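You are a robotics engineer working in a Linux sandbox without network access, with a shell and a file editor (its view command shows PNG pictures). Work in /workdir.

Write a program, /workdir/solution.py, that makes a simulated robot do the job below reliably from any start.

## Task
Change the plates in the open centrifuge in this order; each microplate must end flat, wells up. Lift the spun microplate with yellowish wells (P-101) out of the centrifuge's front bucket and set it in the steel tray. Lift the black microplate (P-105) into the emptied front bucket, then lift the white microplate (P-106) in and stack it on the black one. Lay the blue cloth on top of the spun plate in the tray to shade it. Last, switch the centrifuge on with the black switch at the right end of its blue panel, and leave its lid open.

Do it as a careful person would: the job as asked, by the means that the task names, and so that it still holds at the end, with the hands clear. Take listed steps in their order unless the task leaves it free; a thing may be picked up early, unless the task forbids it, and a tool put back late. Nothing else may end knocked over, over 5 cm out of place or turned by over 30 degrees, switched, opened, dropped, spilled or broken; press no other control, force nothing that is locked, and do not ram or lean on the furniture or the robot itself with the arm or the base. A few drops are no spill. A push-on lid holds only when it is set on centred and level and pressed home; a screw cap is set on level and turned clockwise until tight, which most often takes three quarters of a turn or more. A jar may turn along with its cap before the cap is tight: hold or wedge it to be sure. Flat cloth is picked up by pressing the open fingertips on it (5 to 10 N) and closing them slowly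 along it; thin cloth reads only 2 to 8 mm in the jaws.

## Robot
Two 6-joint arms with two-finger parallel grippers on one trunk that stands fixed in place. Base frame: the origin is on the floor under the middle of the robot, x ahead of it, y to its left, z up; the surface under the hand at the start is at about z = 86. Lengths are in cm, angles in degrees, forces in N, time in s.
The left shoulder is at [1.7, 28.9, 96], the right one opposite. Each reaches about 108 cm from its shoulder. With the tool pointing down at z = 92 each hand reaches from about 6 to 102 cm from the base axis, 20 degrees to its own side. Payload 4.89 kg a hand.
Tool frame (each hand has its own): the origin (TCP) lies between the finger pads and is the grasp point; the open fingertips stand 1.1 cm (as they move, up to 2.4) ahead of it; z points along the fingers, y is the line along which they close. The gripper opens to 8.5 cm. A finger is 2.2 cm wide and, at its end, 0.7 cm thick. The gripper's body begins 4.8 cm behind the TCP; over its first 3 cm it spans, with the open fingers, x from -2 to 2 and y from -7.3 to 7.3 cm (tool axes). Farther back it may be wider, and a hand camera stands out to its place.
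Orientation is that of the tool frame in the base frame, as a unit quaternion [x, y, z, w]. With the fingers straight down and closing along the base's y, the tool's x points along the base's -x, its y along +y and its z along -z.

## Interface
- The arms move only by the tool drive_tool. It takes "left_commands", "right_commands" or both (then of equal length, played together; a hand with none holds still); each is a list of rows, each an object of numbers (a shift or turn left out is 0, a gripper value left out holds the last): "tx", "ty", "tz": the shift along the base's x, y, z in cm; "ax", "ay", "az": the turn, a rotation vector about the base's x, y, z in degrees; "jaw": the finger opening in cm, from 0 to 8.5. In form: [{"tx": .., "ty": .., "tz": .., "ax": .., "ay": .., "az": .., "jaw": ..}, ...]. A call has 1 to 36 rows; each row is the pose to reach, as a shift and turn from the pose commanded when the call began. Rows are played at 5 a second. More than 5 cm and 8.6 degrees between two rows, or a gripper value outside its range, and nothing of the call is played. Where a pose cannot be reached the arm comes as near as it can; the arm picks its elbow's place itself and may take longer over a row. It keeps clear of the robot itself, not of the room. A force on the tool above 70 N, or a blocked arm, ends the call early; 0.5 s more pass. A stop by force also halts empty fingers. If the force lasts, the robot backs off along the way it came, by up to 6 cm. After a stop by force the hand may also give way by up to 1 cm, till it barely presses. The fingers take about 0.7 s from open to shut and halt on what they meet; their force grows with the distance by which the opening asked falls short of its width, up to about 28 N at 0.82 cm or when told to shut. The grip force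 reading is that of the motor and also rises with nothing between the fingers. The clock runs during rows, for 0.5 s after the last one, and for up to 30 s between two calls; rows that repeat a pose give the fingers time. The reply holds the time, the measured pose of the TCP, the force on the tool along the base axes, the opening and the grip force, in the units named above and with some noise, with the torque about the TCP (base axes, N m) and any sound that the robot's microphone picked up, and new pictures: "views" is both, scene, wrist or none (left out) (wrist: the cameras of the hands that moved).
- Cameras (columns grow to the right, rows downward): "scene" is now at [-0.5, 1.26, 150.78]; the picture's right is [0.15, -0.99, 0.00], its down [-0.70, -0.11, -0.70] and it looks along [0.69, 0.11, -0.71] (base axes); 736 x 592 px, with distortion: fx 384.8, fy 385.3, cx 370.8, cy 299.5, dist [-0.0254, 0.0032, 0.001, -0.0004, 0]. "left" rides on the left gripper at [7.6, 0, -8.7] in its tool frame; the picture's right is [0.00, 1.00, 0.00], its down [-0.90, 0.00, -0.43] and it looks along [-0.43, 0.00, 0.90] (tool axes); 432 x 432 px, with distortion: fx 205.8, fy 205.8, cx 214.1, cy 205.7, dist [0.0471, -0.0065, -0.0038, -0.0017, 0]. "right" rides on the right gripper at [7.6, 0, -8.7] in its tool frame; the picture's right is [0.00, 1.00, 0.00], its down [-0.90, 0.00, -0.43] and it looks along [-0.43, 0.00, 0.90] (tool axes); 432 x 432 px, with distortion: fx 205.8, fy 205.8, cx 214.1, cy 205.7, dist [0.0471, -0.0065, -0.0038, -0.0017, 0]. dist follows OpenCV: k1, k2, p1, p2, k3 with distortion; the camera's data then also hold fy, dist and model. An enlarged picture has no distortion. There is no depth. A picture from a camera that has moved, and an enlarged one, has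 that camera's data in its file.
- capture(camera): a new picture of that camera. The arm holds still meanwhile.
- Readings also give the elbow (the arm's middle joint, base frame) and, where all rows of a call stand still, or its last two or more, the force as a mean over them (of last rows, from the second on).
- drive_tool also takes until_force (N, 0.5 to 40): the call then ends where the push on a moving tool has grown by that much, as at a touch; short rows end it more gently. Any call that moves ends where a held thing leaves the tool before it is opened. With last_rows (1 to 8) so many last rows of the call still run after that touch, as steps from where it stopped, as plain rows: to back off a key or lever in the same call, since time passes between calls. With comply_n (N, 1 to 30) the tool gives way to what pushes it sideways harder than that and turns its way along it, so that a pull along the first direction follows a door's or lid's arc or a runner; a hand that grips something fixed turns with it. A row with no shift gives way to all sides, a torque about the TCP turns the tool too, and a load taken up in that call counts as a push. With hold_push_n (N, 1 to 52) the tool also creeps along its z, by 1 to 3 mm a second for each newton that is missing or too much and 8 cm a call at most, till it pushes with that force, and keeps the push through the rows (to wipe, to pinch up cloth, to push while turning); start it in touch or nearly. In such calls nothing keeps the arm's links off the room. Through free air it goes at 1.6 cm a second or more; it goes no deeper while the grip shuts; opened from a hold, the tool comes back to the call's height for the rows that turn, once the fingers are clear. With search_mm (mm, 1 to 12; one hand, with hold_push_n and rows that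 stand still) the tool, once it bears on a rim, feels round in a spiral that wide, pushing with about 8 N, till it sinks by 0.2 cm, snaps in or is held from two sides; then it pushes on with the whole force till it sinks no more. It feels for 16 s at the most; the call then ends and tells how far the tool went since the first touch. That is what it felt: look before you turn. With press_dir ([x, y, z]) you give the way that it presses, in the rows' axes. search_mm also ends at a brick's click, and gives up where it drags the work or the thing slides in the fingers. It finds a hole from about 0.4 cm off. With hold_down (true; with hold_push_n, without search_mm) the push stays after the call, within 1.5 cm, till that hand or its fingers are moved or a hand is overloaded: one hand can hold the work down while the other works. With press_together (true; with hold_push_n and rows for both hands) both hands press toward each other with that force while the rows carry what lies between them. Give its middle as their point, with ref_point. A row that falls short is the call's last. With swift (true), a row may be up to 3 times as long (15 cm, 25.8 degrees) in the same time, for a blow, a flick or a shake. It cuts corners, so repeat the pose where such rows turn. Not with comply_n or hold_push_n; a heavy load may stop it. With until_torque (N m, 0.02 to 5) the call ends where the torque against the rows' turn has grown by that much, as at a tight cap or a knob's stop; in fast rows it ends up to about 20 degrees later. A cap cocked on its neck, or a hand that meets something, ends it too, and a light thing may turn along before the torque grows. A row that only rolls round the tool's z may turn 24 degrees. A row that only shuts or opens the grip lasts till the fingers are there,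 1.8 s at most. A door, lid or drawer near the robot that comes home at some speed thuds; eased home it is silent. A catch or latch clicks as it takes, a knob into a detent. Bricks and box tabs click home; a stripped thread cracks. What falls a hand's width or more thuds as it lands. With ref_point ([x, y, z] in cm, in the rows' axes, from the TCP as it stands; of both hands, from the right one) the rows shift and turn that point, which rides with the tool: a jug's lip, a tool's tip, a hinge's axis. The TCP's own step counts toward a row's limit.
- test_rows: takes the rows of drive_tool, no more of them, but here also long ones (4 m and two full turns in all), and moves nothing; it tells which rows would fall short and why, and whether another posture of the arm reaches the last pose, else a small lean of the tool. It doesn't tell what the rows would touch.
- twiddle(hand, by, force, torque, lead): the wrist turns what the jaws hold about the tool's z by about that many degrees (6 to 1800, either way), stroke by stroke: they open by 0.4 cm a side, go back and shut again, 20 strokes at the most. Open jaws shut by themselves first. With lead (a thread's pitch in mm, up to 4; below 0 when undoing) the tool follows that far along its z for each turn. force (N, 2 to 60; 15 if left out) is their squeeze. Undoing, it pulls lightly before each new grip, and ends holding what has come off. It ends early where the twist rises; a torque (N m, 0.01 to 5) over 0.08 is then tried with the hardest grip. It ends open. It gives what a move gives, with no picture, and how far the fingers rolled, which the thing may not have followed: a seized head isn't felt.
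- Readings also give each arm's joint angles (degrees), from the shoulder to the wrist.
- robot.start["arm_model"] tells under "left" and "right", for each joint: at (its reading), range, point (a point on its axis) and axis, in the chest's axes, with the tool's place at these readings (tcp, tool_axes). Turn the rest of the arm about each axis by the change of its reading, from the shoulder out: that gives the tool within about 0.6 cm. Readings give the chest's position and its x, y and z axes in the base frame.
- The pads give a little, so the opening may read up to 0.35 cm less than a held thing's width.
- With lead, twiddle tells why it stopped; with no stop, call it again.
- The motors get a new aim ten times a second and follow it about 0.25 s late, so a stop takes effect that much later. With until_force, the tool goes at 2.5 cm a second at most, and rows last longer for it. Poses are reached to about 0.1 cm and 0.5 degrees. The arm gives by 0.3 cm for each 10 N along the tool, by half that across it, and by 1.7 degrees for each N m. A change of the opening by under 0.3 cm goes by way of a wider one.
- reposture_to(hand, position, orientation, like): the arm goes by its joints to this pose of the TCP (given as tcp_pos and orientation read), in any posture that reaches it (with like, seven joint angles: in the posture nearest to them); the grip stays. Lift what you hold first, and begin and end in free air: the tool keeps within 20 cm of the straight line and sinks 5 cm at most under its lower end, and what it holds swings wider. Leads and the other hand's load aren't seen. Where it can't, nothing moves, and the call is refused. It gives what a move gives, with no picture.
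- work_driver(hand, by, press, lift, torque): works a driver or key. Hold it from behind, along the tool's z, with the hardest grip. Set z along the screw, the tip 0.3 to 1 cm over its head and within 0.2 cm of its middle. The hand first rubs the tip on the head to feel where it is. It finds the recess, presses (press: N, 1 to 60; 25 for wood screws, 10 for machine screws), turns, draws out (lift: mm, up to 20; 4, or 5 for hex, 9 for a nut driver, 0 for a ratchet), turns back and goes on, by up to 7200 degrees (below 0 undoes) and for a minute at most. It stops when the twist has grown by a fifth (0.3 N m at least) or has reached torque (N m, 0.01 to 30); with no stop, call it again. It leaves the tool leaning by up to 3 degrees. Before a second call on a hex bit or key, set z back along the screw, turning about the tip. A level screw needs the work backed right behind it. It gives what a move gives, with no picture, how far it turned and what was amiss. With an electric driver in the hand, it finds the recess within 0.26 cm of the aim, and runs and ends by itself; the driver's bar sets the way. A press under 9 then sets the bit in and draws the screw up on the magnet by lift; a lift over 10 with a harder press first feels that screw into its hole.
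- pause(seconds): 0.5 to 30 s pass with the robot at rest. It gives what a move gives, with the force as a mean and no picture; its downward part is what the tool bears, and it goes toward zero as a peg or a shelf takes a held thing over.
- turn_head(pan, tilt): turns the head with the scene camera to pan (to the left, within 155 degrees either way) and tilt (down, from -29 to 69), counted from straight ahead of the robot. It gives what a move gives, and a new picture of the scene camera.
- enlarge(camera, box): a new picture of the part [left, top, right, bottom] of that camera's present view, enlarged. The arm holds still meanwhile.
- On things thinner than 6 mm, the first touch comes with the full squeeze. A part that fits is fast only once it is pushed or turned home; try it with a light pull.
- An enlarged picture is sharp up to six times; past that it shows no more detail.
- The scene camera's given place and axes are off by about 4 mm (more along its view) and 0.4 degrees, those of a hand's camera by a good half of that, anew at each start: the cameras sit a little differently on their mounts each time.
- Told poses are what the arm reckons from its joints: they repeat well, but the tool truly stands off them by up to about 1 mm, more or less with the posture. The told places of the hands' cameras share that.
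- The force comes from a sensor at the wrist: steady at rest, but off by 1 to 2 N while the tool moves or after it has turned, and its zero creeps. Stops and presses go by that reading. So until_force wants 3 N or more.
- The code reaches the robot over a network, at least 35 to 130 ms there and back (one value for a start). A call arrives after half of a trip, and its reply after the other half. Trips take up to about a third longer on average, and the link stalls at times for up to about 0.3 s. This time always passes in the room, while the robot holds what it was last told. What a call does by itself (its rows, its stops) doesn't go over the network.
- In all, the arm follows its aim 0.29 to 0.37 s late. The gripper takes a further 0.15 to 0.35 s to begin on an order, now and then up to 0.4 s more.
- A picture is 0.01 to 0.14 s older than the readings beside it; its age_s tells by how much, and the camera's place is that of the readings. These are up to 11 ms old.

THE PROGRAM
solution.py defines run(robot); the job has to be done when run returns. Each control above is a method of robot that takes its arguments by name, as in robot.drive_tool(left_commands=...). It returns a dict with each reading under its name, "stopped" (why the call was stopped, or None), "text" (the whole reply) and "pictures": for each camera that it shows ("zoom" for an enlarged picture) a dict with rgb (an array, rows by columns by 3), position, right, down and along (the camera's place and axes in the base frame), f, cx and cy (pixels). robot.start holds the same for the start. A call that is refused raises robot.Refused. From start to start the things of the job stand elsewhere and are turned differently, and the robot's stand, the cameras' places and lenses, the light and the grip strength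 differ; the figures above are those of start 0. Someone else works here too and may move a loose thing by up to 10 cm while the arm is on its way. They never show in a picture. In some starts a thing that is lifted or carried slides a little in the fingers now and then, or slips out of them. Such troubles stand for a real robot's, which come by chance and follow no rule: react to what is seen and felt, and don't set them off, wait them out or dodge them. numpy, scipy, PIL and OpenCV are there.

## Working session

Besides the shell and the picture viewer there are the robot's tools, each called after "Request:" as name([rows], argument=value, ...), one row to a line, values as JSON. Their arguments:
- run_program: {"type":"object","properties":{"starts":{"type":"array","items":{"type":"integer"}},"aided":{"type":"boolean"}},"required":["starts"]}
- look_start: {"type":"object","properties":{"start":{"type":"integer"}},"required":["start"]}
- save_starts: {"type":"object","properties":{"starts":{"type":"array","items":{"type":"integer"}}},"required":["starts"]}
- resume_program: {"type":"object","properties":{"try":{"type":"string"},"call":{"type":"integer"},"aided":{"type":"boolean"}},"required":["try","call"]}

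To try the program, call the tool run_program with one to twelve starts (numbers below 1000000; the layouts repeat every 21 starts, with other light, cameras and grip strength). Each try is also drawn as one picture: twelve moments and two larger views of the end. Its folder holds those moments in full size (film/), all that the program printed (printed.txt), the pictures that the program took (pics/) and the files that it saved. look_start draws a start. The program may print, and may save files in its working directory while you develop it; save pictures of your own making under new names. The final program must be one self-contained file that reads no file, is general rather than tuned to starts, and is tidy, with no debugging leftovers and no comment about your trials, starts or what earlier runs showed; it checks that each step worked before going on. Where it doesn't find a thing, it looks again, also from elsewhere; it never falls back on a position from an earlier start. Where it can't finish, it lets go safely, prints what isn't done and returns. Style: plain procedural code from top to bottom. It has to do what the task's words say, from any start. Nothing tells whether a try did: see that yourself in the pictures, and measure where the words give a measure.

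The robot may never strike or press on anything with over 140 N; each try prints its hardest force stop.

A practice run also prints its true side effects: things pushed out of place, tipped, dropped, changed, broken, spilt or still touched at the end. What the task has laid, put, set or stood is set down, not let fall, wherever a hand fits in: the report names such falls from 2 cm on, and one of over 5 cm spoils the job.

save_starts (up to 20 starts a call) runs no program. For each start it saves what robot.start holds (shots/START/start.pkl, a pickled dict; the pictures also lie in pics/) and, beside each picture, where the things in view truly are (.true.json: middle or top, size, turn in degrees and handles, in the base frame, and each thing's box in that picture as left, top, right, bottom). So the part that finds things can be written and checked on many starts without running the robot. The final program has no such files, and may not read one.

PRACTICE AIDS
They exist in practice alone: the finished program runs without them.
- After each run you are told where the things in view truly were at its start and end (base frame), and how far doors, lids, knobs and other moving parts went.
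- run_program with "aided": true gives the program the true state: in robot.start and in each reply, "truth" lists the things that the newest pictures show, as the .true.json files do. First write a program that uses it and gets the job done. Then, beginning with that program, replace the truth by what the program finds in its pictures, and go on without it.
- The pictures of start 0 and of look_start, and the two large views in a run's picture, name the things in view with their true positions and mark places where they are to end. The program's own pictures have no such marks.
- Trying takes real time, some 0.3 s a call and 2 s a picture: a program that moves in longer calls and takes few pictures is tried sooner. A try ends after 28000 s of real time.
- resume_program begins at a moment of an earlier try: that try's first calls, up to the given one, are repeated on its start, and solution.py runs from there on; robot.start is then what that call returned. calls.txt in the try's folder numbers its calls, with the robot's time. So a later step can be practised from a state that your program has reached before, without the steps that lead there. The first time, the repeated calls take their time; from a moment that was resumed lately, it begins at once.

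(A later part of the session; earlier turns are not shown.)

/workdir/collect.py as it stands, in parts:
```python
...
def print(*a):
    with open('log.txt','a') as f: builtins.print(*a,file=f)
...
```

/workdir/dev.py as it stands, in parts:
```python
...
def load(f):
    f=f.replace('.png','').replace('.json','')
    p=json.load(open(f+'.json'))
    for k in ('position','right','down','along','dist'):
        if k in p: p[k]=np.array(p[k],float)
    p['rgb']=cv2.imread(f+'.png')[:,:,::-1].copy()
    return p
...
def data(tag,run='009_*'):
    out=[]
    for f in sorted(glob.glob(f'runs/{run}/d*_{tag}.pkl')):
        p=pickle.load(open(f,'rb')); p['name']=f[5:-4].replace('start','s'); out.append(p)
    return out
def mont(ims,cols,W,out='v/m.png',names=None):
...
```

```bash
cd /workdir && cat collect.py dev.py
```

```text
import numpy as np, cv2, pickle, builtins
from scipy.spatial.transform import Rotation as Rot
np.set_printoptions(precision=2,suppress=True,linewidth=160)
def print(*a):
    with open('log.txt','a') as f: builtins.print(*a,file=f)
DOWN=np.diag([-1.,1,-1]); U=np.array([0,0,1.])
def ori(yaw,lean=0,roll=0): return Rot.from_euler('z',yaw,degrees=True).as_matrix()@Rot.from_euler('y',-lean,degrees=True).as_matrix()@DOWN@Rot.from_euler('z',roll,degrees=True).as_matrix()
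S={'n':0,'T':{}}
def pose(h):
    r=S['r']; return np.array(r[h+'_tcp_pos']),Rot.from_quat(r[h+'_orientation']).as_matrix()
def upd(r):
    T=r['truth']['things'] if isinstance(r['truth'],dict) else r['truth']
    for t in T:
        n=t['name']
        if n=='clear microplate' and 50<t['centre'][0]<65 and abs(t['yaw']+88)<3: continue
        S['T'][n]=t
def move(robot,h,P,R=None,jaw=None,step=4.,turn=8.,hold=0,**kw):
    p0,R0=S[h]; R=R0 if R is None else R; P=np.array(P,float)
    d=P-p0; w=Rot.from_matrix(R@R0.T).as_rotvec(degrees=True)
    n=int(max(1,np.ceil(np.linalg.norm(d)/step),np.ceil(np.linalg.norm(w)/turn)))
    rows=[]
    for i in list(range(1,n+1))+[n]*hold:
        row=dict(zip(('tx','ty','tz','ax','ay','az'),map(float,np.r_[d,w]*i/n)))
        if jaw is not None: row['jaw']=jaw
        rows.append(row)
    r=S['r']=robot.drive_tool(**{h+'_commands':rows},**kw)
    p1,R1=pose(h)
    S[h]=(P,R) if not r['stopped'] else (p0+d*((p1-p0)@d)/(d@d+1e-9),R if np.linalg.norm(w)<.5 else R1)
    print('move',h[0],r['t'],P,'err',p1-P,Rot.from_matrix(R1@R.T).as_rotvec(degrees=True),'F',r[h+'_wrist_force'],'M',r[h+'_moment'],'jaw',r[h+'_opening'],r[h+'_grasp_force'],r['stopped'],[(k,v) for k,v in r.items() if 'sound' in k or 'heard' in k])
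    return r
def proj(p,P):
    P=np.asarray(P,float); d=(P-p['position'])@np.array([p['right'],p['down'],p['along']]).T
    return np.stack([p['cx']+p['f']*d[...,0]/d[...,2],p['cy']+p['f']*d[...,1]/d[...,2]],-1)
def keep(tag,r,key):
    upd(r); p=dict(r['pictures'][key]); p['truth']=dict(S['T']); p['tool']=pose('right'); p['jaw']=S['r']['right_opening']
    S['n']+=1; pickle.dump(p,open(f"d{S['n']:02d}_{tag}.pkl",'wb')); return p
def cap(robot,cam,tag): return keep(tag,robot.capture(camera=cam),cam)
def zoom(robot,cam,P,rad,tag):
    if cam=='scene': p=S['scene']
    else:
        p=dict(robot.start['pictures'][cam]); t,R=pose(cam)
        p.update(position=t+R@[7.57,0,-8.66],right=R@[0,1,0],down=R@[-.9025,0,-.4307],along=R@[-.4307,0,.9025])
    u,v=proj(p,P); w=p['f']*rad/((np.array(P)-p['position'])@p['along'])
    H,W=p['rgb'].shape[:2]
    return keep(tag,robot.enlarge(camera=cam,box=[max(0,int(u-w)),max(0,int(v-w*H/W)),min(W,int(u+w)),min(H,int(v+w*H/W))]),'zoom')
def grip(c,zb,yaw,lean,roll,back=1.2):
    a=np.radians(yaw); l=np.radians(lean)
    return np.array([c[0]-back*np.cos(a),c[1]-back*np.sin(a),zb+0.42+1.2*np.cos(l)+1.1*np.sin(l)]),ori(yaw,lean,roll)
def wrap(y): return (y+90)%180-90
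def run(robot):
    S['r']=robot.start; upd(robot.start); T=S['T']
    for h in ('left','right'): S[h]=(pose(h)[0],DOWN)
    move(robot,'left',(35,35,115),ori(0)); move(robot,'right',(40,-55,112),ori(0))
    S['scene']=keep('overview',robot.turn_head(pan=-12,tilt=47),'scene')
    B=np.array(T['centrifuge bucket B']['top'])
    lean,roll=(20,0) if B[0]<105 else (39,-180)
    zoom(robot,'scene',B+[-55,5,5],42,'bench'); zoom(robot,'scene',B+[-18,0,3],32,'centrifuge')
    h='right'
    W=np.array(T['white microplate']['centre'])
    for yaw,ln,z in ((0,-15,14),(90,0,12),(0,0,12),(-90,0,12),(0,20,12)):
        move(robot,h,W+[0,0,z],ori(yaw,ln),hold=2); zoom(robot,h,W,9,'calib')
    sw=np.array(T['centrifuge power switch']['pivot'])
    move(robot,h,sw+[0,5,12],ori(0,0),hold=2); cap(robot,h,'switch')
    t=T['small steel tray']; move(robot,h,np.array(t['centre'])+12*U,ori(wrap(t['yaw']+90),-15),hold=2); zoom(robot,h,t['centre'],11,'tray')
    move(robot,h,(60,-20,100),ori(0,lean,roll*.5))
    move(robot,h,(80,B[1],100),ori(0,lean,roll))
    def state(name,tag):
        t=T[name]; p,R=pose(h); print('   ',tag,name,t['centre'],t['yaw'],t['tilt'],'in tool',R.T@(np.array(t['centre'])-p))
    def pick(name):
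        tag=name[:5]
        for k in range(3):
            t=T[name]; c=np.array(t['centre']); P,R=grip(c,c[2]-.7,wrap(t['yaw']),lean,roll)
            move(robot,h,[P[0]-2,P[1],max(96,P[2]+11)],R,jaw=8.5,hold=2); zoom(robot,h,c+U,10,tag+'_high'); state(name,'high')
            if np.linalg.norm(T[name]['centre']-c)>.2: continue
            move(robot,h,P+6*U,R,hold=2); zoom(robot,h,c+U,9,tag+'_mid'); state(name,'mid')
            if np.linalg.norm(T[name]['centre']-c)>.2: continue
            move(robot,h,P+2.2*U,R,hold=2); cap(robot,h,tag+'_low'); state(name,'low')
            if np.linalg.norm(T[name]['centre']-c)<.2: break
        move(robot,h,P,R,step=.5,until_force=5)
        move(robot,h,S[h][0],R,jaw=0,hold=2)
        r=move(robot,h,[P[0],P[1],89.3 if c[0]>90 else 91.3],R,step=1,hold=2)
        zoom(robot,h,pose(h)[0],8,tag+'_lifted'); state(name,'lifted')
        if c[0]>90 and r['right_opening']>7: r=move(robot,h,[P[0]-15,P[1],91.3],R,step=2)
        return r['right_opening']>7
    def put(name,where,zb):
        tag=name[:5]
        def goal():
            t=T[where]; return grip(t.get('centre',t.get('top')),zb,wrap(t['yaw']+90),lean,roll)
        P,R=goal()
        if P[0]>90: 
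            if move(robot,h,[P[0]-15,P[1],91.3],R,step=3)['stopped']: return False
        else: zoom(robot,'scene',T[where]['centre'],16,'tray_scene')
        for k in range(2):
            P,R=goal()
            if move(robot,h,[P[0],P[1],89.3 if P[0]>90 else 91.3],R,step=3,hold=2)['stopped']: return False
            zoom(robot,h,pose(h)[0],8,tag+'_held'); cap(robot,h,tag+'_over'); state(name,'over')
            if np.linalg.norm(goal()[0]-P)<.2: break
        if P[0]<90: zoom(robot,'scene',T[where]['centre'],16,'tray_scene_over')
        t=T[where]; d=np.array(t.get('centre',t.get('top')))-T[name]['centre']; d[2]=0
        if np.linalg.norm(d)>.25: P=P+d; move(robot,h,S[h][0]+d,R)
        r=move(robot,h,P-.6*U,R,step=.4,until_force=4)
        if pose(h)[0][2]>P[2]+.25: r=move(robot,h,P-.6*U,R,step=.2,until_force=5)
        print('    contact dz',pose(h)[0][2]-P[2])
        p=S[h][0]
        move(robot,h,p,None,jaw=8.5,hold=2)
        move(robot,h,p+4*U,R,step=1)
        move(robot,h,[p[0]-2,p[1],max(96,p[2]+11)],R,hold=2)
        zoom(robot,h,[P[0]+1,P[1],zb+1.5],10,tag+'_placed'); state(name,'placed')
        return True
    for name,where,zb in (('clear microplate','small steel tray',86.4),('black microplate','centrifuge bucket B',81.2),('white microplate','centrifuge bucket B',82.63)):
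        for k in range(2):
            if pick(name) and put(name,where,zb): break
            print('LOST',S['r']['text']); S['r']=robot.pause(seconds=1); cap(robot,h,name[:5]+'_lost'); state(name,'lost')
            move(robot,h,S[h][0]+[-3,0,7],jaw=8.5,hold=2); cap(robot,h,name[:5]+'_lost'); cap(robot,'scene','lost_scene'); state(name,'lost')
            if T[name]['tilt']>8 or T[name]['centre'][2]<81: return
import json,cv2,numpy as np,pickle
from scipy.spatial.transform import Rotation as Rot
from scipy.optimize import least_squares
np.set_printoptions(precision=3,suppress=True,linewidth=160)
def load(f):
    f=f.replace('.png','').replace('.json','')
    p=json.load(open(f+'.json'))
    for k in ('position','right','down','along','dist'):
        if k in p: p[k]=np.array(p[k],float)
    p['rgb']=cv2.imread(f+'.png')[:,:,::-1].copy()
    return p
def proj(p,P):
    P=np.asarray(P,float); d=(P-p['position'])@np.array([p['right'],p['down'],p['along']]).T
    x=d[...,0]/d[...,2]; y=d[...,1]/d[...,2]
    if 'dist' in p:
        k1,k2,p1,p2,k3=p['dist']; r=x*x+y*y; g=1+r*(k1+r*(k2+r*k3))
        x,y=x*g+2*p1*x*y+p2*(r+2*x*x),y*g+p1*(r+2*y*y)+2*p2*x*y
    return np.stack([p['cx']+p['f']*x,p['cy']+p.get('fy',p['f'])*y],-1)
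def ray(p,uv):
    uv=np.asarray(uv,float).reshape(-1,1,2)
    K=np.array([[p['f'],0,p['cx']],[0,p.get('fy',p['f']),p['cy']],[0,0,1]])
    n=cv2.undistortPoints(uv,K,p.get('dist',np.zeros(5))).reshape(-1,2)
    return n[:,:1]*p['right']+n[:,1:]*p['down']+p['along']
def onz(p,uv,z):
    r=ray(p,uv); return p['position']+r*((z-p['position'][2])/r[:,2:])
def ortho(p,c,z,hx,hy,res):
    xs=c[0]+hx-np.arange(0,2*hx,res); ys=c[1]+hy-np.arange(0,2*hy,res)
    X,Y=np.meshgrid(xs,ys,indexing='ij')
    uv=proj(p,np.stack([X,Y,X*0+z],-1)).astype(np.float32)
    return cv2.remap(p['rgb'],uv[...,0],uv[...,1],cv2.INTER_LINEAR)
def save(f,im): cv2.imwrite(f,im[:,:,::-1] if im.ndim==3 else im)
def fk(m,q,allp=False):
    R=np.eye(3); t=np.zeros(3); pts=[]
    for i in range(7):
        a=np.array(m['axis'][i]); p=np.array(m['point'][i])
        pts.append(R@p+t+[0,0,96])
        Ri=Rot.from_rotvec(a*np.radians(q[i]-m['at'][i])).as_matrix()
        t=R@(p-Ri@p)+t; R=R@Ri
    P=R@np.array(m['tcp'])+t+[0,0,96]; RR=R@np.array(m['tool_axes']).T
    return (P,RR,np.array(pts)) if allp else (P,RR)
def ik(m,P,R,q0=None):
    q0=np.array(m['at'] if q0 is None else q0,float); idx=[0,1,3,4,5,6]
    lo=np.array([m['range'][i][0] for i in idx]); hi=np.array([m['range'][i][1] for i in idx])
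    def f(x):
        q=q0.copy(); q[idx]=x; p,r=fk(m,q)
        return np.r_[p-P,Rot.from_matrix(r@R.T).as_rotvec()*50]
    s=least_squares(f,np.clip(q0[idx],lo+.01,hi-.01),bounds=(lo,hi)); q=q0.copy(); q[idx]=s.x
    return q,np.linalg.norm(s.fun)
DOWN=np.diag([-1.,1,-1])
def ori(yaw,lean=0): return Rot.from_euler('z',yaw,degrees=True).as_matrix()@Rot.from_euler('y',-lean,degrees=True).as_matrix()@DOWN
def tri(obs):
    A=np.zeros((3,3)); b=np.zeros(3)
    for p,uv in obs:
        d=ray(p,uv)[0]; d/=np.linalg.norm(d); M=np.eye(3)-np.outer(d,d); A+=M; b+=M@p['position']
    X=np.linalg.solve(A,b); return X,[round(float(np.linalg.norm(proj(p,X)-uv)),1) for p,uv in obs]
def boxedges(b):
    x0,x1,y0,y1,z0,z1=b; E=[]
    for y in (y0,y1):
        for z in (z0,z1): E.append(((x0,y,z),(x1,y,z)))
    for x in (x0,x1):
        for z in (z0,z1): E.append(((x,y0,z),(x,y1,z)))
        for y in (y0,y1): E.append(((x,y,z0),(x,y,z1)))
    return E
def draw(p,E,s=2,im=None,col=(255,0,0)):
    im=cv2.resize(p['rgb'],None,fx=s,fy=s,interpolation=cv2.INTER_CUBIC) if im is None else im
    for a,b in E:
        uv=(proj(p,np.linspace(a,b,6))+.5)*s-.5
        cv2.polylines(im,[np.round(uv*16).astype(np.int32)],False,col,1,cv2.LINE_AA,4)
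    return im
import glob
def data(tag,run='009_*'):
    out=[]
    for f in sorted(glob.glob(f'runs/{run}/d*_{tag}.pkl')):
        p=pickle.load(open(f,'rb')); p['name']=f[5:-4].replace('start','s'); out.append(p)
    return out
def mont(ims,cols,W,out='v/m.png',names=None):
    R=[]
    for i,im in enumerate(ims):
        if im.dtype!=np.uint8: im=np.clip((im-np.percentile(im,.5))/(np.percentile(im,99.8)-np.percentile(im,.5)+1e-9)*255,0,255).astype(np.uint8)
        if im.ndim==2: im=np.dstack([im]*3)
        im=cv2.resize(im,(W,int(W*im.shape[0]/im.shape[1])),interpolation=cv2.INTER_AREA if W<im.shape[1] else cv2.INTER_CUBIC)
        if names: cv2.putText(im,names[i],(3,12),0,0.4,(255,0,255),1)
        R.append(im)
    H=max(i.shape[0] for i in R); R=[np.pad(i,((0,H-i.shape[0]),(0,0),(0,0))) for i in R]
    while len(R)%cols: R.append(R[0]*0)
    save(out,np.vstack([np.hstack(R[i:i+cols]) for i in range(0,len(R),cols)]))
```

```bash
cd /workdir && cat t2.py t3.py t4.py; cat mont.py
```

```text
from dev import *
import sol,time,sys
from sol import *
def tp(p,name):
    t=p['truth'][name+' microplate']; return make_pose(np.array(t['centre'])-[0,0,.715],t['yaw'])
if __name__=='__main__':
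 for tag in sys.argv[1:]:
  name='white' if tag=='calib' else tag[:5]; kind='spun' if name=='clear' else name
  rows=[]
  for p in data(tag):
    v=to_view(p,np.eye(4)); T=tp(p,name); t0=time.time()
    ps=find_plates(v,kind,T,12,T)
    if not ps: print(p['name'],'NONE'); continue
    q=min(ps,key=lambda q:distance(q['pose'],T)); d=relative(T,facing(q['pose'],T))
    rows.append(np.r_[d[:3,3],yaw_of(d),tilt_of(d),len(q['model']),q['misfit'],len(ps),time.time()-t0])
  rows=np.array(rows); print(tag,len(rows),'mean',rows.mean(0).round(2),'\n      absmax',np.abs(rows).max(0).round(2),'minN',rows[:,5].min())
from t2 import *
def calib(pics,use=None):
    obs=[]
    for i,p in enumerate(pics):
        if use and i not in use: continue
        v=to_view(p,np.eye(4)); T=tp(p,'white'); obs.append((v,find_plates(v,'white',T,12,T)[0]))
    P0=obs[0][1]['pose']
    def f(x):
        C=small_pose(x[:6]); P=P0@small_pose(x[6:]); out=[]
        for v,q in obs:
            seen=facing(v['pose']@C@relative(v['pose'],q['pose']),P)
            out+=[(seen[:3,3]-P[:3,3])/.04,turn_between(P,seen)/.08]
        return np.concatenate(out+[x[:6]/[.3,.3,.4,.25,.25,.25]])
    s=least_squares(f,np.zeros(12)); return s.x[:6],P0@small_pose(s.x[6:]),s.fun[:-6].reshape(-1,6)*[.04,.04,.04,.08,.08,.08]
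if __name__=='__main__':
  CAL={}
  for s in (2,3,4,5,6,7,21,42):
    pics=data('calib',f'009_start{s}'); x,P,res=calib(pics); T=tp(pics[0],'white')
    print(s,x.round(2),'err',(P[:3,3]-T[:3,3]).round(2),round(yaw_of(relative(T,facing(P,T))),2),round(tilt_of(P),2),'res',res.std(0).round(3))
    CAL[f'009_s{s}']=small_pose(x)
  pickle.dump(CAL,open('cal.pkl','wb'))
  for tag in [a+'_'+b for a in ('clear','black','white') for b in ('high','mid','low','held','placed')]:
    name=tag[:5]; kind='spun' if name=='clear' else name; rows=[]
    for p in data(tag):
        v=to_view(p,CAL[p['name'].split('/')[0]]); T=tp(p,name)
        q=find_plates(v,kind,T,12,T)[0]; d=relative(T,facing(q['pose'],T)); t,R=p['tool']
        rows.append(np.r_[q['pose'][:3,3]-T[:3,3],yaw_of(d),tilt_of(d),R[:,1]@(q['pose'][:3,3]-t),np.degrees(R[:,1]@facing(q['pose'],make_pose([0,0,0],np.degrees(np.arctan2(R[1,2],R[0,2]))))[:3,0])])
    rows=np.array(rows); print(tag,'mean',rows.mean(0).round(2),'sd',rows.std(0).round(2))
from t2 import *
from scipy.signal import find_peaks as fp
CAL=pickle.load(open('cal.pkl','rb'))
def V(p): return to_view(p,CAL[p['name'].split('/')[0]])
def tb(p): return make_pose(p['truth']['centrifuge bucket B']['top'])
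def tt(p): t=p['truth']['small steel tray']; return make_pose(np.array(t['centre'])-[0,0,.7],t['yaw']+90)
def prof(v,T,a,b,side):
    s=np.linspace(0,1,161); P=np.array(a)+(np.array(b)-a)*s[:,None]
    L=np.log(v['rgb'].mean(2)+8); pr=np.mean([sample(L,project(v,transform(T,P+np.array(side)*k))) for k in np.linspace(-1,1,21)],0)
    g=np.gradient(cv2.GaussianBlur(pr[None],(0,0),1.5)[0]); ax=np.argmax(np.abs(np.array(b)-a))
    i=fp(np.abs(g),height=.025,prominence=.015)[0]; return ' '.join(f'{P[k,ax]:.2f}({g[k]*100:+.0f})' for k in i)
if __name__=='__main__':
  ims=[]
  for tag,s in (('clear_high',2),('black_placed',4),('white_placed',6),('clear_high',21),('white_placed',42)):
    p=data(tag,f'009_start{s}')[0]; v=V(p); T=tb(p); print(p['name'])
    print(' near wall x',prof(v,T,(-7.7,0,4.4),(-6.1,0,4.4),(0,4,0)),'| y',prof(v,T,(-6.9,4.2,4.4),(-6.9,5.8,4.4),(.15,0,0)),'|',prof(v,T,(-6.9,-4.2,4.4),(-6.9,-5.8,4.4),(.15,0,0)))
    print(' far wall x',prof(v,T,(6.1,0,2),(7.7,0,2),(0,4,0)),'| y',prof(v,T,(6.9,4.2,2),(6.9,5.8,2),(.15,0,0)))
    print(' near cheek y',prof(v,T,(-4.2,4,2),(-4.2,5.6,2),(.7,0,0)),'| x',prof(v,T,(-3.9,4.8,2),(-2.3,4.8,2),(0,.15,0)))
    print(' far cheek y',prof(v,T,(4.8,4,2),(4.8,5.6,2),(1.2,0,0)),'|',prof(v,T,(4.8,-4,2),(4.8,-5.6,2),(1.2,0,0)),'| x',prof(v,T,(2.3,4.8,2),(3.9,4.8,2),(0,.15,0)))
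    ims.append(p['rgb'])
  for p in data('tray')[:4]:
    v=V(p); T=tt(p); T=facing(T,make_pose([0,0,0]))
    print('tray',prof(v,T,(0,4.4,1.4),(0,6,1.4),(5,0,0)),'|',prof(v,T,(0,-4.4,1.4),(0,-6,1.4),(5,0,0)),'\n     ',prof(v,T,(6.4,0,1.4),(8,0,1.4),(0,4,0)),'|',prof(v,T,(-6.4,0,1.4),(-8,0,1.4),(0,4,0)))
  mont(ims[:3]+[p['rgb']],4,400)
import sys,cv2,numpy as np
out=sys.argv[1]; cols=int(sys.argv[2]); W=int(sys.argv[3]); fs=sys.argv[4:]
ims=[]
for f in fs:
    im=cv2.imread(f); 
    im=cv2.resize(im,(W,int(W*im.shape[0]/im.shape[1])),interpolation=cv2.INTER_AREA if W<im.shape[1] else cv2.INTER_CUBIC)
    cv2.putText(im,f.replace('runs/','').replace('pics/','')[-36:],(4,14),0,0.45,(0,255,255),1); ims.append(im)
H=max(i.shape[0] for i in ims)
ims=[np.pad(i,((0,H-i.shape[0]),(0,0),(0,0))) for i in ims]
while len(ims)%cols: ims.append(ims[0]*0)
cv2.imwrite(out,np.vstack([np.hstack(ims[i:i+cols]) for i in range(0,len(ims),cols)]))
```

View /workdir/start0/pics/000_scene.png

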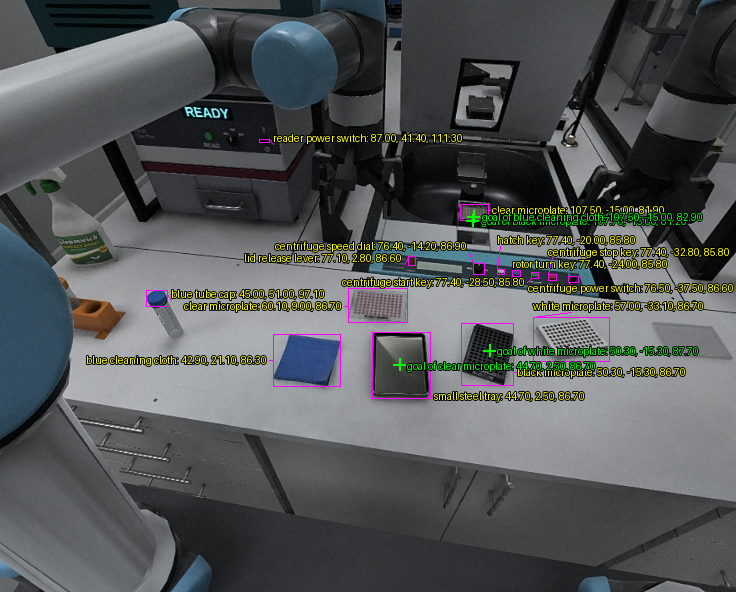

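```bash
cd /workdir && cat > t6.py <<'E'
from dev import *
a=data('overview'); b=data('centrifuge'); c=data('switch')
mont([a[0]['rgb'],a[1]['rgb'],b[0]['rgb'],b[1]['rgb']],2,700,'v/m.png')
mont([p['rgb'] for p in c[:6]],3,432,'v/m2.png',[p['name'] for p in c])
print([p['name'] for p in a]); print(a[0]['truth'].keys()); print({k:v for k,v in a[0].items() if k not in('rgb','truth')})
print({k:v for k,v in b[0].items() if k not in('rgb','truth')}, b[0]['rgb'].shape)
E
python3 t6.py; ls runs runs/006_start1 runs/006_start1/pics runs/008_start1/pics
```

```text
['009_s2/d01_overview', '009_s21/d01_overview', '009_s3/d01_overview', '009_s4/d01_overview', '009_s42/d01_overview', '009_s5/d01_overview', '009_s6/d01_overview', '009_s7/d01_overview']
dict_keys(['clear microplate', 'small steel tray', 'black microplate', 'centrifuge bucket B', 'white microplate', 'blue cleaning cloth', 'centrifuge power switch', 'centrifuge stop key', 'centrifuge start key', 'rotor turn key', 'hatch key', 'centrifuge speed dial', 'clear plate lid', 'blue tube cap', 'sample tube', 'orange tube rack'])
{'position': array([ -0.74,  -1.66, 150.52]), 'right': array([-0.207, -0.978,  0.   ]), 'down': array([-0.716,  0.152, -0.681]), 'along': array([ 0.666, -0.141, -0.732]), 'f': 350.8, 'cx': 370.8, 'cy': 299.5, 'fy': 351.3, 'dist': array([-0.025,  0.003,  0.001, -0.   ,  0.   ]), 'model': 'radial', 'age_s': 0.1, 'tool': (array([ 39.97, -54.98, 112.01]), array([[-1.   ,  0.002,  0.004],
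       [ 0.002,  1.   ,  0.004],
       [-0.004,  0.004, -1.   ]])), 'jaw': 8.53, 'name': '009_s2/d01_overview'}
{'position': array([ -0.74,  -1.66, 150.52]), 'right': array([-0.207, -0.978,  0.   ]), 'down': array([-0.716,  0.152, -0.681]), 'along': array([ 0.666, -0.141, -0.732]), 'f': 1235.9, 'cx': 309.9, 'cy': 520.1, 'age_s': 0.086, 'tool': (array([ 39.97, -54.98, 112.01]), array([[-1.   ,  0.002,  0.004],
       [ 0.002,  1.   ,  0.004],
       [-0.004,  0.004, -1.   ]])), 'jaw': 8.53, 'name': '009_s2/d03_centrifuge'} (589, 736, 3)
runs:
002_start1
004_start1
005_start1
006_start0
006_start1
007_start1
008_start1
009_start2
009_start21
009_start3
009_start4
009_start42
009_start5
009_start6
009_start7

runs/006_start1:
calls.txt
film
film.png
pics
printed.txt
solution.py

runs/006_start1/pics:
000_left.json
000_left.png
000_right.json
000_right.png
000_scene.json
000_scene.png
001_scene.json
001_scene.png
006_right.json
006_right.png
007_right.json
007_right.png
008_zoom.json
008_zoom.png
010_right.json
010_right.png
011_right.json
011_right.png
013_right.json
013_right.png
014_scene.json
014_scene.png
015_zoom.json
015_zoom.png
016_right.json
016_right.png
020_right.json
020_right.png
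021_right.json
021_right.png
022_scene.json
022_scene.png
023_zoom.json
023_zoom.png
026_right.json
026_right.png
027_right.json
027_right.png
028_zoom.json
028_zoom.png
029_right.json
029_right.png
031_right.json
031_right.png
032_zoom.json
032_zoom.png
034_right.json
034_right.png
035_right.json
035_right.png
036_right.json
036_right.png
038_scene.json
038_scene.png
039_zoom.json
039_zoom.png
040_right.json
040_right.png
044_right.json
044_right.png
045_right.json
045_right.png
047_scene.json
047_scene.png
048_zoom.json
048_zoom.png
051_right.json
051_right.png
053_right.json
053_right.png
054_zoom.json
054_zoom.png
055_right.json
055_right.png
056_right.json
056_right.png
057_zoom.json
057_zoom.png
060_right.json
060_right.png
061_right.json
061_right.png
062_right.json
062_right.png
064_scene.json
064_scene.png
065_zoom.json
065_zoom.png
066_right.json
066_right.png
070_right.json
070_right.png
071_right.json
071_right.png
073_scene.json
073_scene.png
074_zoom.json
074_zoom.png
077_right.json
077_right.png
078_right.json
078_right.png
079_zoom.json
079_zoom.png
083_right.json
083_right.png
084_zoom.json
084_zoom.png
099_right.json
099_right.png
100_zoom.json
100_zoom.png
101_scene.json
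101_scene.png
102_zoom.json
102_zoom.png

runs/008_start1/pics:
032_zoom.json
032_zoom.png
035_left.json
035_left.png
038_left.json
038_left.png
039_left.json
039_left.png
042_left.json
042_left.png
046_left.json
046_left.png
048_scene.json
048_scene.png
049_zoom.json
049_zoom.png
050_scene.json
050_scene.png
051_left.json
051_left.png
054_scene.json
054_scene.png
055_zoom.json
055_zoom.png
056_scene.json
056_scene.png
```

View /workdir/v/m.png

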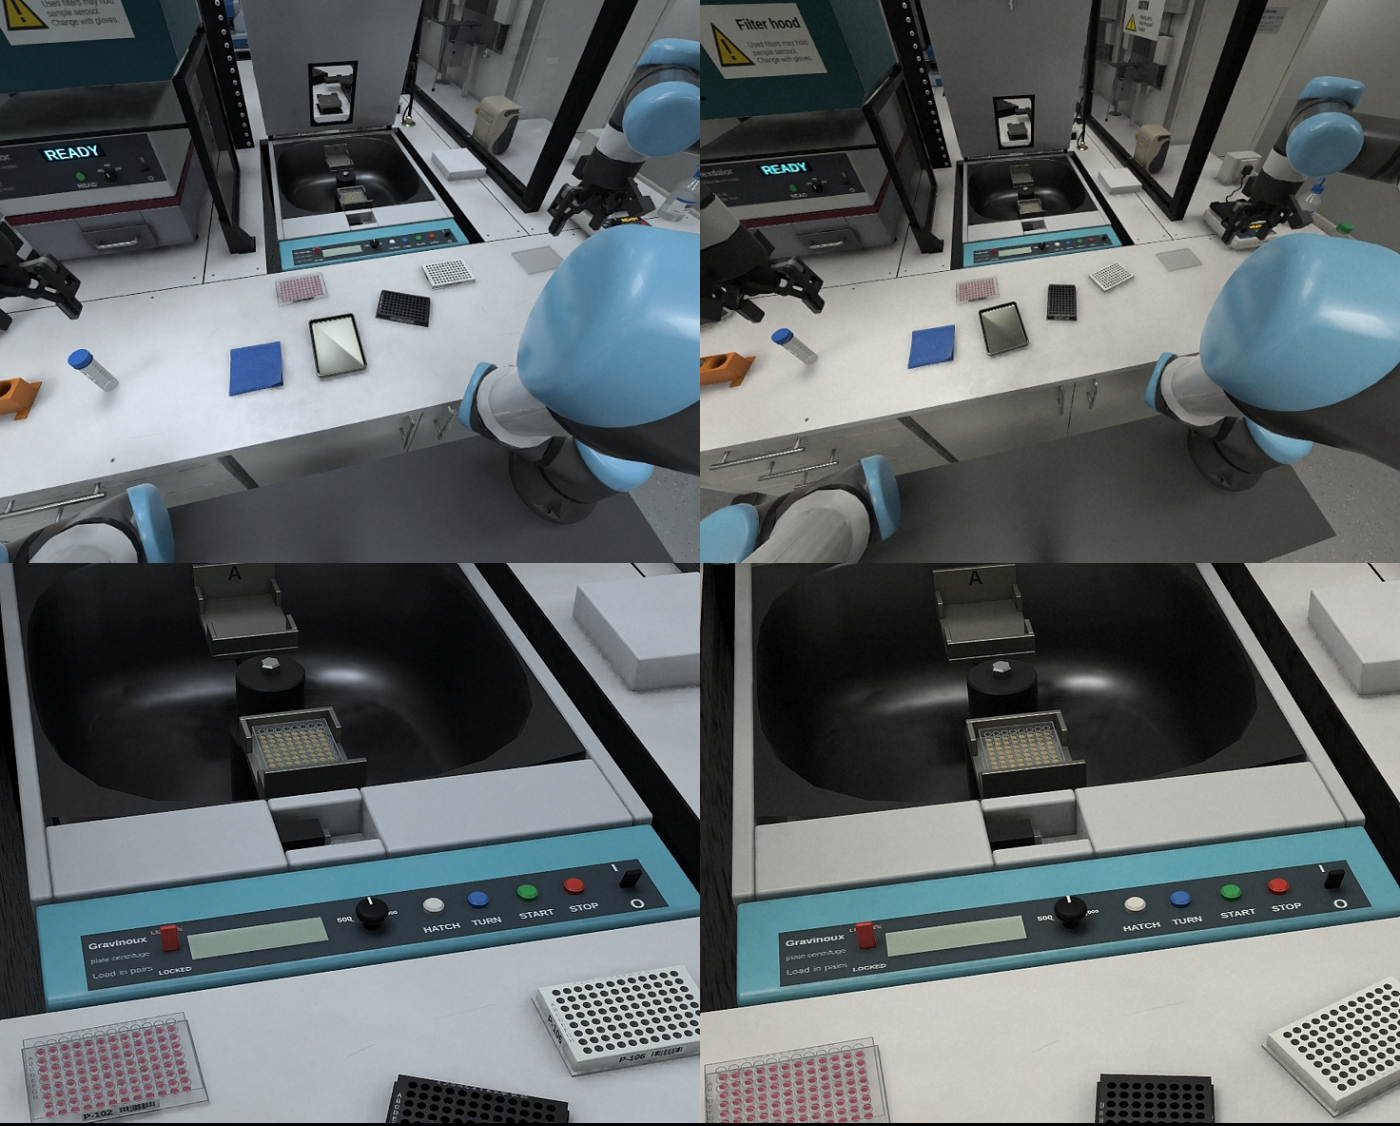

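View /workdir/v/m2.png

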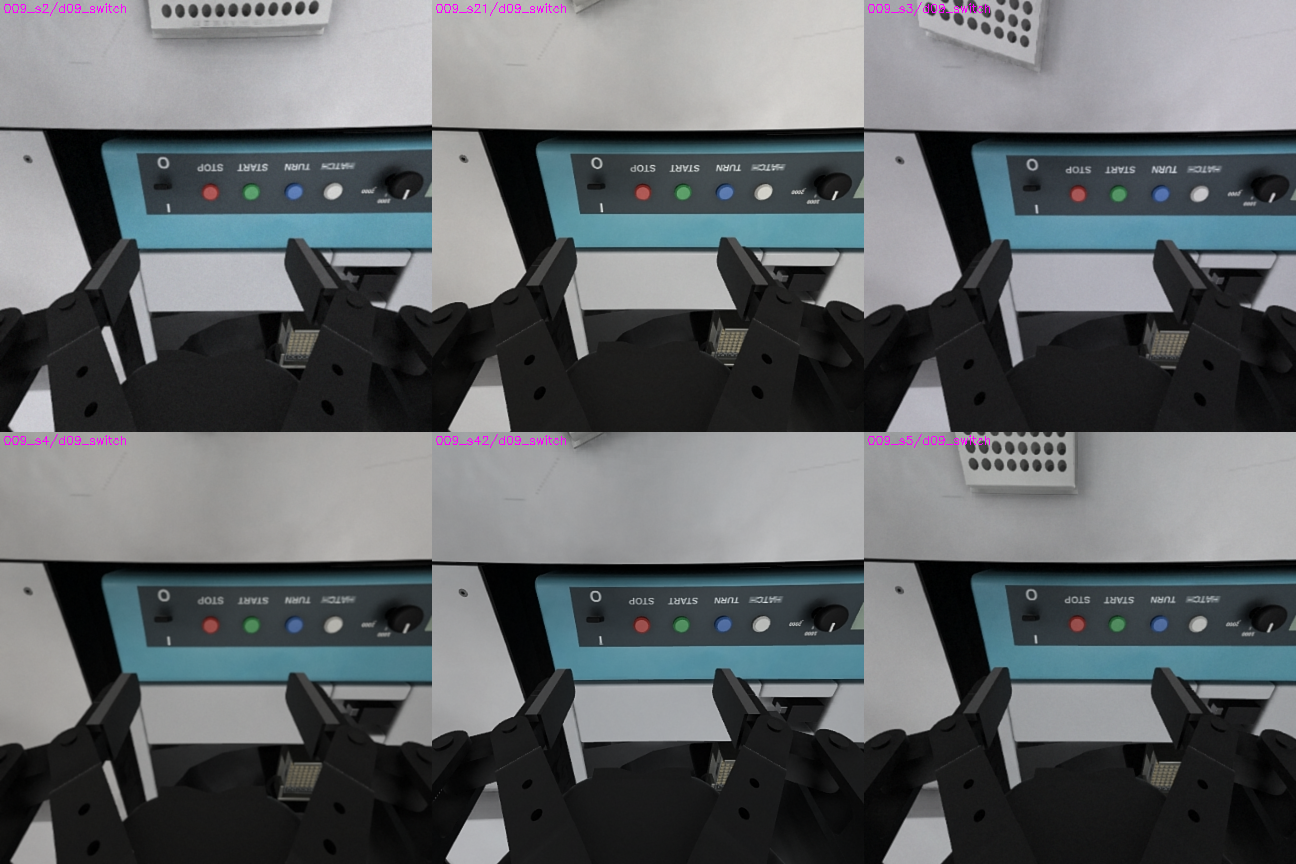

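```bash
cd /workdir && ls runs/007_start1/pics; python3 mont.py v/m.png 4 380 runs/008_start1/pics/{035_left,038_left,039_left,042_left,046_left,049_zoom,051_left,055_zoom}.png runs/006_start1/pics/{084_zoom,099_right,100_zoom,102_zoom}.png; cat runs/008_start1/solution.py | tail -50; python3 - <<'E'
import pickle
s=pickle.load(open('/workdir/shots/1/start.pkl','rb'))
print(s.keys()); print(s['arm_model']); print({k:v for k,v in s.items() if k not in ('arm_model','pictures','text')})
E
```

```text
031_zoom.json
031_zoom.png
035_left.json
035_left.png
037_left.json
037_left.png
039_left.json
039_left.png
041_scene.json
041_scene.png
042_zoom.json
042_zoom.png
043_scene.json
043_scene.png
045_scene.json
045_scene.png
046_zoom.json
046_zoom.png
047_scene.json
047_scene.png
048_left.json
048_left.png
049_scene.json
049_scene.png
050_zoom.json
050_zoom.png
051_scene.json
051_scene.png
053_scene.json
053_scene.png
054_zoom.json
054_zoom.png
055_scene.json
055_scene.png
057_scene.json
057_scene.png
058_zoom.json
058_zoom.png
059_scene.json
059_scene.png
060_left.json
060_left.png
062_left.json
062_left.png
065_scene.json
065_scene.png
066_zoom.json
066_zoom.png
067_scene.json
067_scene.png
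    d=np.array(P)-p0; w=Rot.from_matrix(R@R0.T).as_rotvec(degrees=True)
    n=int(max(1,np.ceil(np.linalg.norm(d)/step),np.ceil(np.linalg.norm(w)/turn)))
    rows=[]
    for i in list(range(1,n+1))+[n]*hold:
        row=dict(zip(('tx','ty','tz','ax','ay','az'),map(float,np.r_[d,w]*i/n)))
        if jaw is not None: row['jaw']=jaw
        rows.append(row)
    r=S['r']=robot.drive_tool(**{h+'_commands':rows},**kw)
    p1,R1=pose(h)
    print('move',h,r['t'],np.array(P),'err',p1-P,Rot.from_matrix(R1@R.T).as_rotvec(degrees=True),'F',r[h+'_wrist_force'],'M',r[h+'_moment'],'jaw',r[h+'_opening'],r[h+'_grasp_force'],'q',r[h+'_joint angles'],r['stopped'])
    return r
def proj(p,P):
    P=np.asarray(P,float); d=(P-p['position'])@np.array([p['right'],p['down'],p['along']]).T
    x=d[...,0]/d[...,2]; y=d[...,1]/d[...,2]
    if 'dist' in p:
        k1,k2,p1,p2,k3=p['dist']; r=x*x+y*y; g=1+r*(k1+r*(k2+r*k3))
        x,y=x*g+2*p1*x*y+p2*(r+2*x*x),y*g+p1*(r+2*y*y)+2*p2*x*y
    return np.stack([p['cx']+p['f']*x,p['cy']+p.get('fy',p['f'])*y],-1)
def zoom(robot,cam,P,rad):
    p=robot.capture(camera=cam)['pictures'][cam]
    u,v=proj(p,P); w=p['f']*rad/((np.array(P)-p['position'])@p['along'])
    H,W=p['rgb'].shape[:2]
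    return robot.enlarge(camera=cam,box=[max(0,int(u-w)),max(0,int(v-w)),min(W,int(u+w)),min(H,int(v+w))])['pictures']['zoom']
import builtins
def print(*a):
    with open('log.txt','a') as f: builtins.print(*a,file=f)
U=np.array([0,0,1.])
def tr(r,name):
    T=r['truth']['things'] if isinstance(r['truth'],dict) else r['truth']
    return [{k:v for k,v in t.items() if k not in('box','name')} for t in T if name in t['name']][:1]
def run(robot):
    S['r']=robot.pause(seconds=0.5)
    move(robot,'right',(45,-35,105),ori(0))
    h='left'; JAW=4.5
    c=np.array([38.0,16.1,86.3]); t=np.array([39.3,-2.6,87.8])
    def look(P):
        zoom(robot,'scene',P,14); print(tr(robot.capture(camera='scene'),'cloth'))
    move(robot,h,c+12*U,ori(0),jaw=JAW,views='wrist')
    move(robot,h,c+5*U,ori(0))
    move(robot,h,c+1*U,ori(0),step=.4,until_force=6,views='wrist')
    rows=[{'jaw':float(j)} for j in np.r_[JAW,JAW,np.linspace(JAW,0,12)[1:],0,0]]
    r=S['r']=robot.drive_tool(left_commands=rows,hold_push_n=7,views='wrist'); print(r['text'])
    move(robot,h,c+6*U,ori(0),step=1)
    move(robot,h,c+12*U,ori(0),step=1,views='wrist')
    move(robot,h,t+11*U,ori(25),step=2)
    move(robot,h,t+2*U,ori(25),step=.5,until_force=4)
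    rows=[{'jaw':float(j)} for j in np.r_[np.linspace(0.5,5.5,14)[1:],5.5]]
    r=S['r']=robot.drive_tool(left_commands=rows,hold_push_n=3,views='wrist'); print(r['text']); look(t)
    move(robot,h,t+12*U,ori(25),step=1,views='wrist')
    move(robot,h,(40,30,110),ori(0)); look(t)
dict_keys(['stopped', 'text', 't', 'left_tcp_pos', 'left_orientation', 'left_wrist_force', 'left_moment', 'left_opening', 'left_grasp_force', 'left_joint angles', 'left_elbow', 'right_tcp_pos', 'right_orientation', 'right_wrist_force', 'right_moment', 'right_opening', 'right_grasp_force', 'right_joint angles', 'right_elbow', 'chest position', 'chest axes', 'head pan, tilt', 'pictures', 'arm_model'])
{'left': {'at': [26.2, 4.07, 0.0, 84.37, 88.44, 89.99, 26.19], 'range': [[-170.0, 170.0], [-95.0, 112.0], [0.0, 0.0], [2.0, 164.0], [-66.0, 273.0], [-170.0, 170.0], [-175.0, 175.0]], 'point': [[6.0, 42.0, 0.0], [-0.09, 29.62, 0.0], [-0.09, 29.62, 0.0], [8.4, 40.04, 42.39], [43.56, 22.74, 43.46], [37.95, 11.35, 43.46], [46.92, 6.93, 33.46]], 'axis': [[0.0, 0.0, -1.0], [0.4414, 0.8973, 0.0], [0.0, 0.0, 0.0], [0.4414, 0.8973, 0.0], [-0.4414, -0.8973, 0.0], [0.8973, -0.4414, 0.0001], [0.0, 0.0002, 1.0]], 'slides': [False, False, False, False, False, False, False], 'tcp': [46.92, 6.93, 19.26], 'tool_axes': [[-1.0, 0.0001, 0.0], [0.0001, 1.0, -0.0002], [0.0, -0.0002, -1.0]]}, 'right': {'at': [-6.54, -6.29, 0.0, 98.21, 91.99, 89.94, -6.57], 'range': [[-170.0, 170.0], [-95.0, 112.0], [0.0, 0.0], [2.0, 164.0], [-66.0, 273.0], [-170.0, 170.0], [-175.0, 175.0]], 'point': [[6.0, -42.0, 0.0], [7.57, -28.29, 0.0], [7.57, -28.29, 0.0], [1.45, -40.77, 42.24], [40.37, -45.24, 40.93], [41.82, -32.62, 40.93], [51.77, -33.75, 30.95]], 'axis': [[0.0, 0.0, 1.0], [0.1139, 0.9935, 0.0], [0.0, 0.0, 0.0], [0.1139, 0.9935, 0.0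], [-0.1139, -0.9935, 0.0], [-0.9935, 0.1139, -0.0012], [0.0013, 0.001, -1.0]], 'slides': [False, False, False, False, False, False, False], 'tcp': [51.79, -33.74, 16.74], 'tool_axes': [[-1.0, -0.0004, -0.0013], [-0.0004, 1.0, 0.001], [0.0013, 0.001, -1.0]]}}
{'stopped': None, 't': 0.0, 'left_tcp_pos': [46.94, 6.93, 115.26], 'left_orientation': [0.0, 1.0, 0.0, 0.0], 'left_wrist_force': [0.0, 0.0, 0.0], 'left_moment': [0.0, 0.0, 0.0], 'left_opening': 8.53, 'left_grasp_force': 0.1, 'left_joint angles': [26.2, 4.1, 0.0, 84.4, 88.4, 90.0, 26.2], 'left_elbow': [8.4, 40.01, 138.39], 'right_tcp_pos': [51.78, -33.76, 112.75], 'right_orientation': [0.0, 1.0, 0.001, 0.001], 'right_wrist_force': [0.0, 0.0, 0.0], 'right_moment': [0.0, 0.0, 0.0], 'right_opening': 8.53, 'right_grasp_force': 0.1, 'right_joint angles': [-6.5, -6.3, 0.0, 98.2, 92.0, 89.9, -6.6], 'right_elbow': [1.41, -40.79, 138.21], 'chest position': [-0.01, 0.01, 95.99], 'chest axes': [[1.0, -0.0002, 0.0], [0.0002, 1.0, 0.0], [0.0, 0.0, 1.0]], 'head pan, tilt': [6.6, 43.6]}
```

View /workdir/v/m.png

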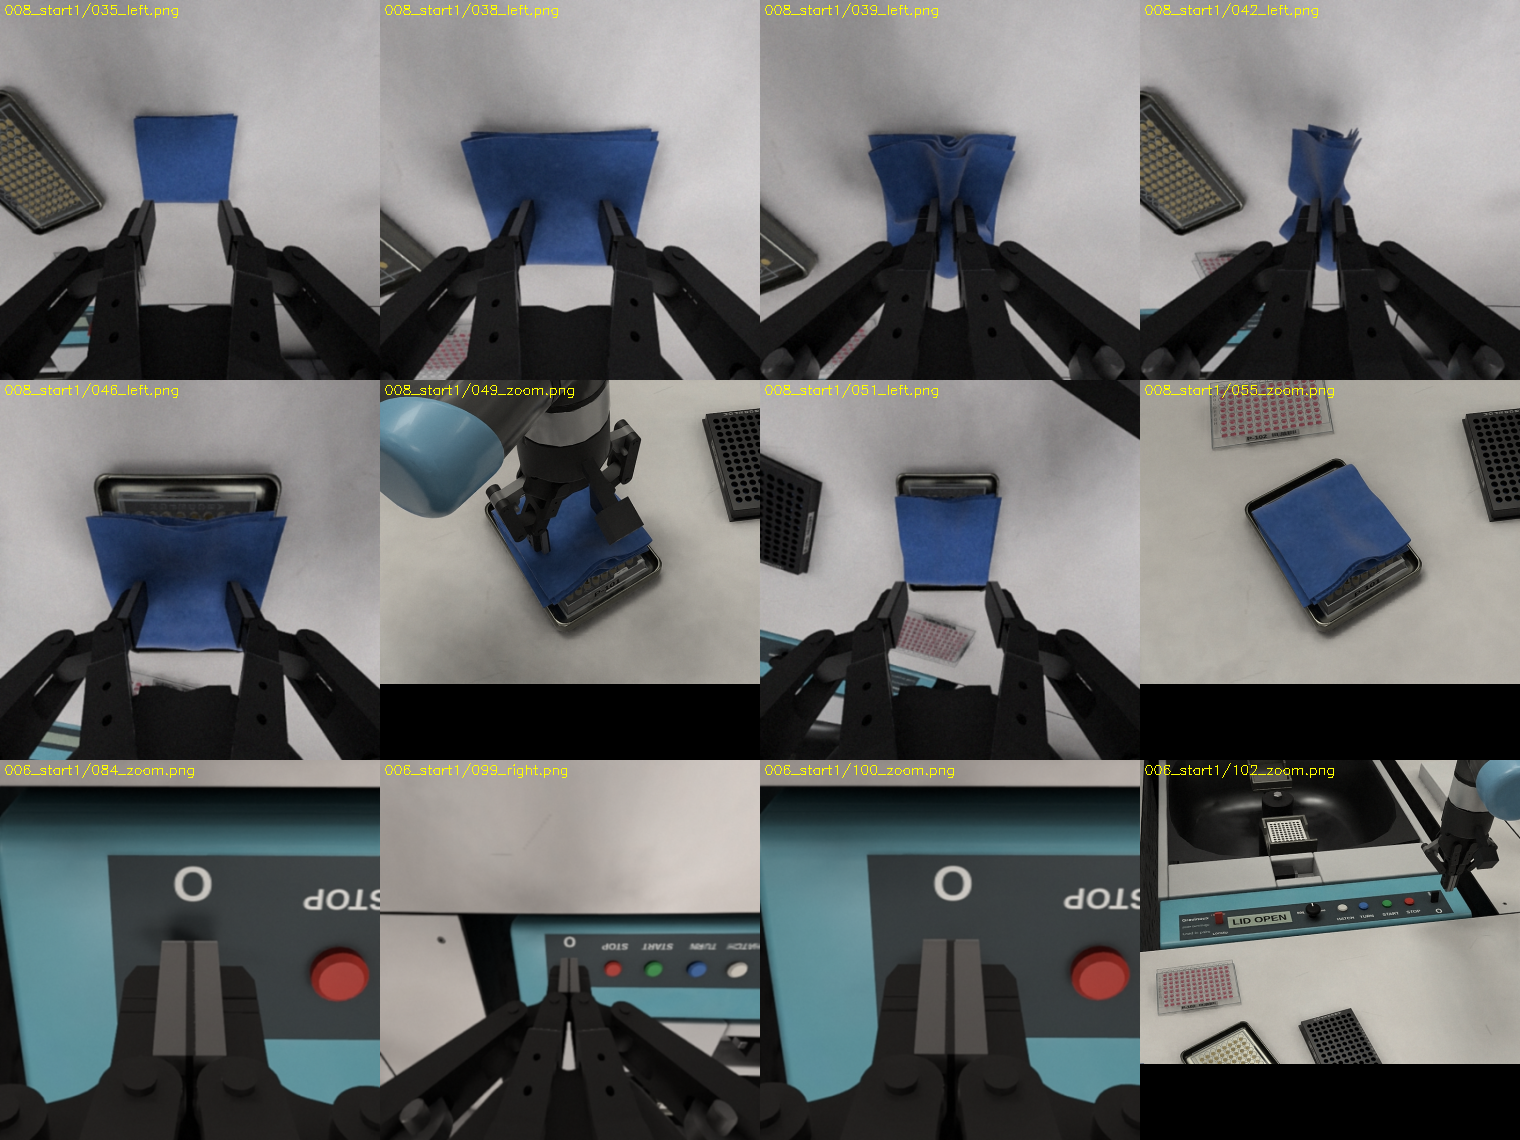

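```bash
cd /workdir && cat > t6.py <<'E'
from dev import *
a=data('clear_over'); b=data('tray_scene'); c=data('tray_scene_over')
print([p['name'] for p in a])
mont([p['rgb'] for p in a[:4]+b[:2]+c[:2]],4,380,'v/m.png')
E
python3 t6.py; grep -h -B3 -A6 LOST runs/009_start42/log.txt | cut -c1-260 | head -70
```

```text
['009_s2/d17_clear_over', '009_s21/d17_clear_over', '009_s3/d17_clear_over', '009_s4/d17_clear_over', '009_s42/d25_clear_over', '009_s5/d17_clear_over', '009_s6/d17_clear_over', '009_s7/d17_clear_over']
    lifted clear microplate [107.6, -15.0, 87.9] 0.0 0 in tool [ 0.13 -0.02  1.88]
move r 48.5 [ 91.3 -15.   91.3] err [ 0.   -0.06 -0.02] [ 0.03 -0.15  0.25] F [0.3, -0.1, -0.3] M [0.04, 0.04, 0.03] jaw 8.0 41.6 None []
move r 52.7 [43.51  2.35 91.3 ] err [ 2.47 -0.89  0.05] [-0.19 -0.1  -0.26] F [0.1, -0.2, 0.2] M [0.05, 0.04, 0.0] jaw 0.0 15.9 stopped in row 18 (right hand): the held thing left the tool; the commanded pose is now the measured one []
LOST t: 52.7
left_tcp_pos: [34.97, 34.97, 114.98]
left_orientation: [-0.001, 1.0, 0.0, -0.001]
left_wrist_force: [0.1, -0.4, 0.4]
left_moment: [0.08, 0.01, 0.01]
left_opening: 8.52
left_grasp_force: 0.0
--
move r 114.9 [ 56.57 -31.98  91.3 ] err [0.02 0.02 0.05] [-0.03 -0.13 -0.13] F [-0.3, 0.0, -0.4] M [0.01, -0.04, 0.0] jaw 8.0 41.2 None []
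    lifted white microplate [57.0, -33.1, 89.9] 111.0 0 in tool [0.03 0.03 1.89]
move r 116.8 [ 91.5 -15.   91.3] err [-22.43 -10.82   0.07] [ -0.29   0.09 -44.63] F [0.0, 0.9, 0.4] M [-0.07, 0.05, -0.08] jaw 0.0 32.4 stopped in row 7 (right hand): the held thing left the tool; the commanded pose is now the measured one []
LOST t: 116.8
left_tcp_pos: [34.99, 35.0, 115.01]
left_orientation: [-0.001, 1.0, 0.0, 0.0]
left_wrist_force: [0.1, -0.1, -0.2]
left_moment: [0.04, -0.02, 0.0]
left_opening: 8.52
left_grasp_force: 0.1
```

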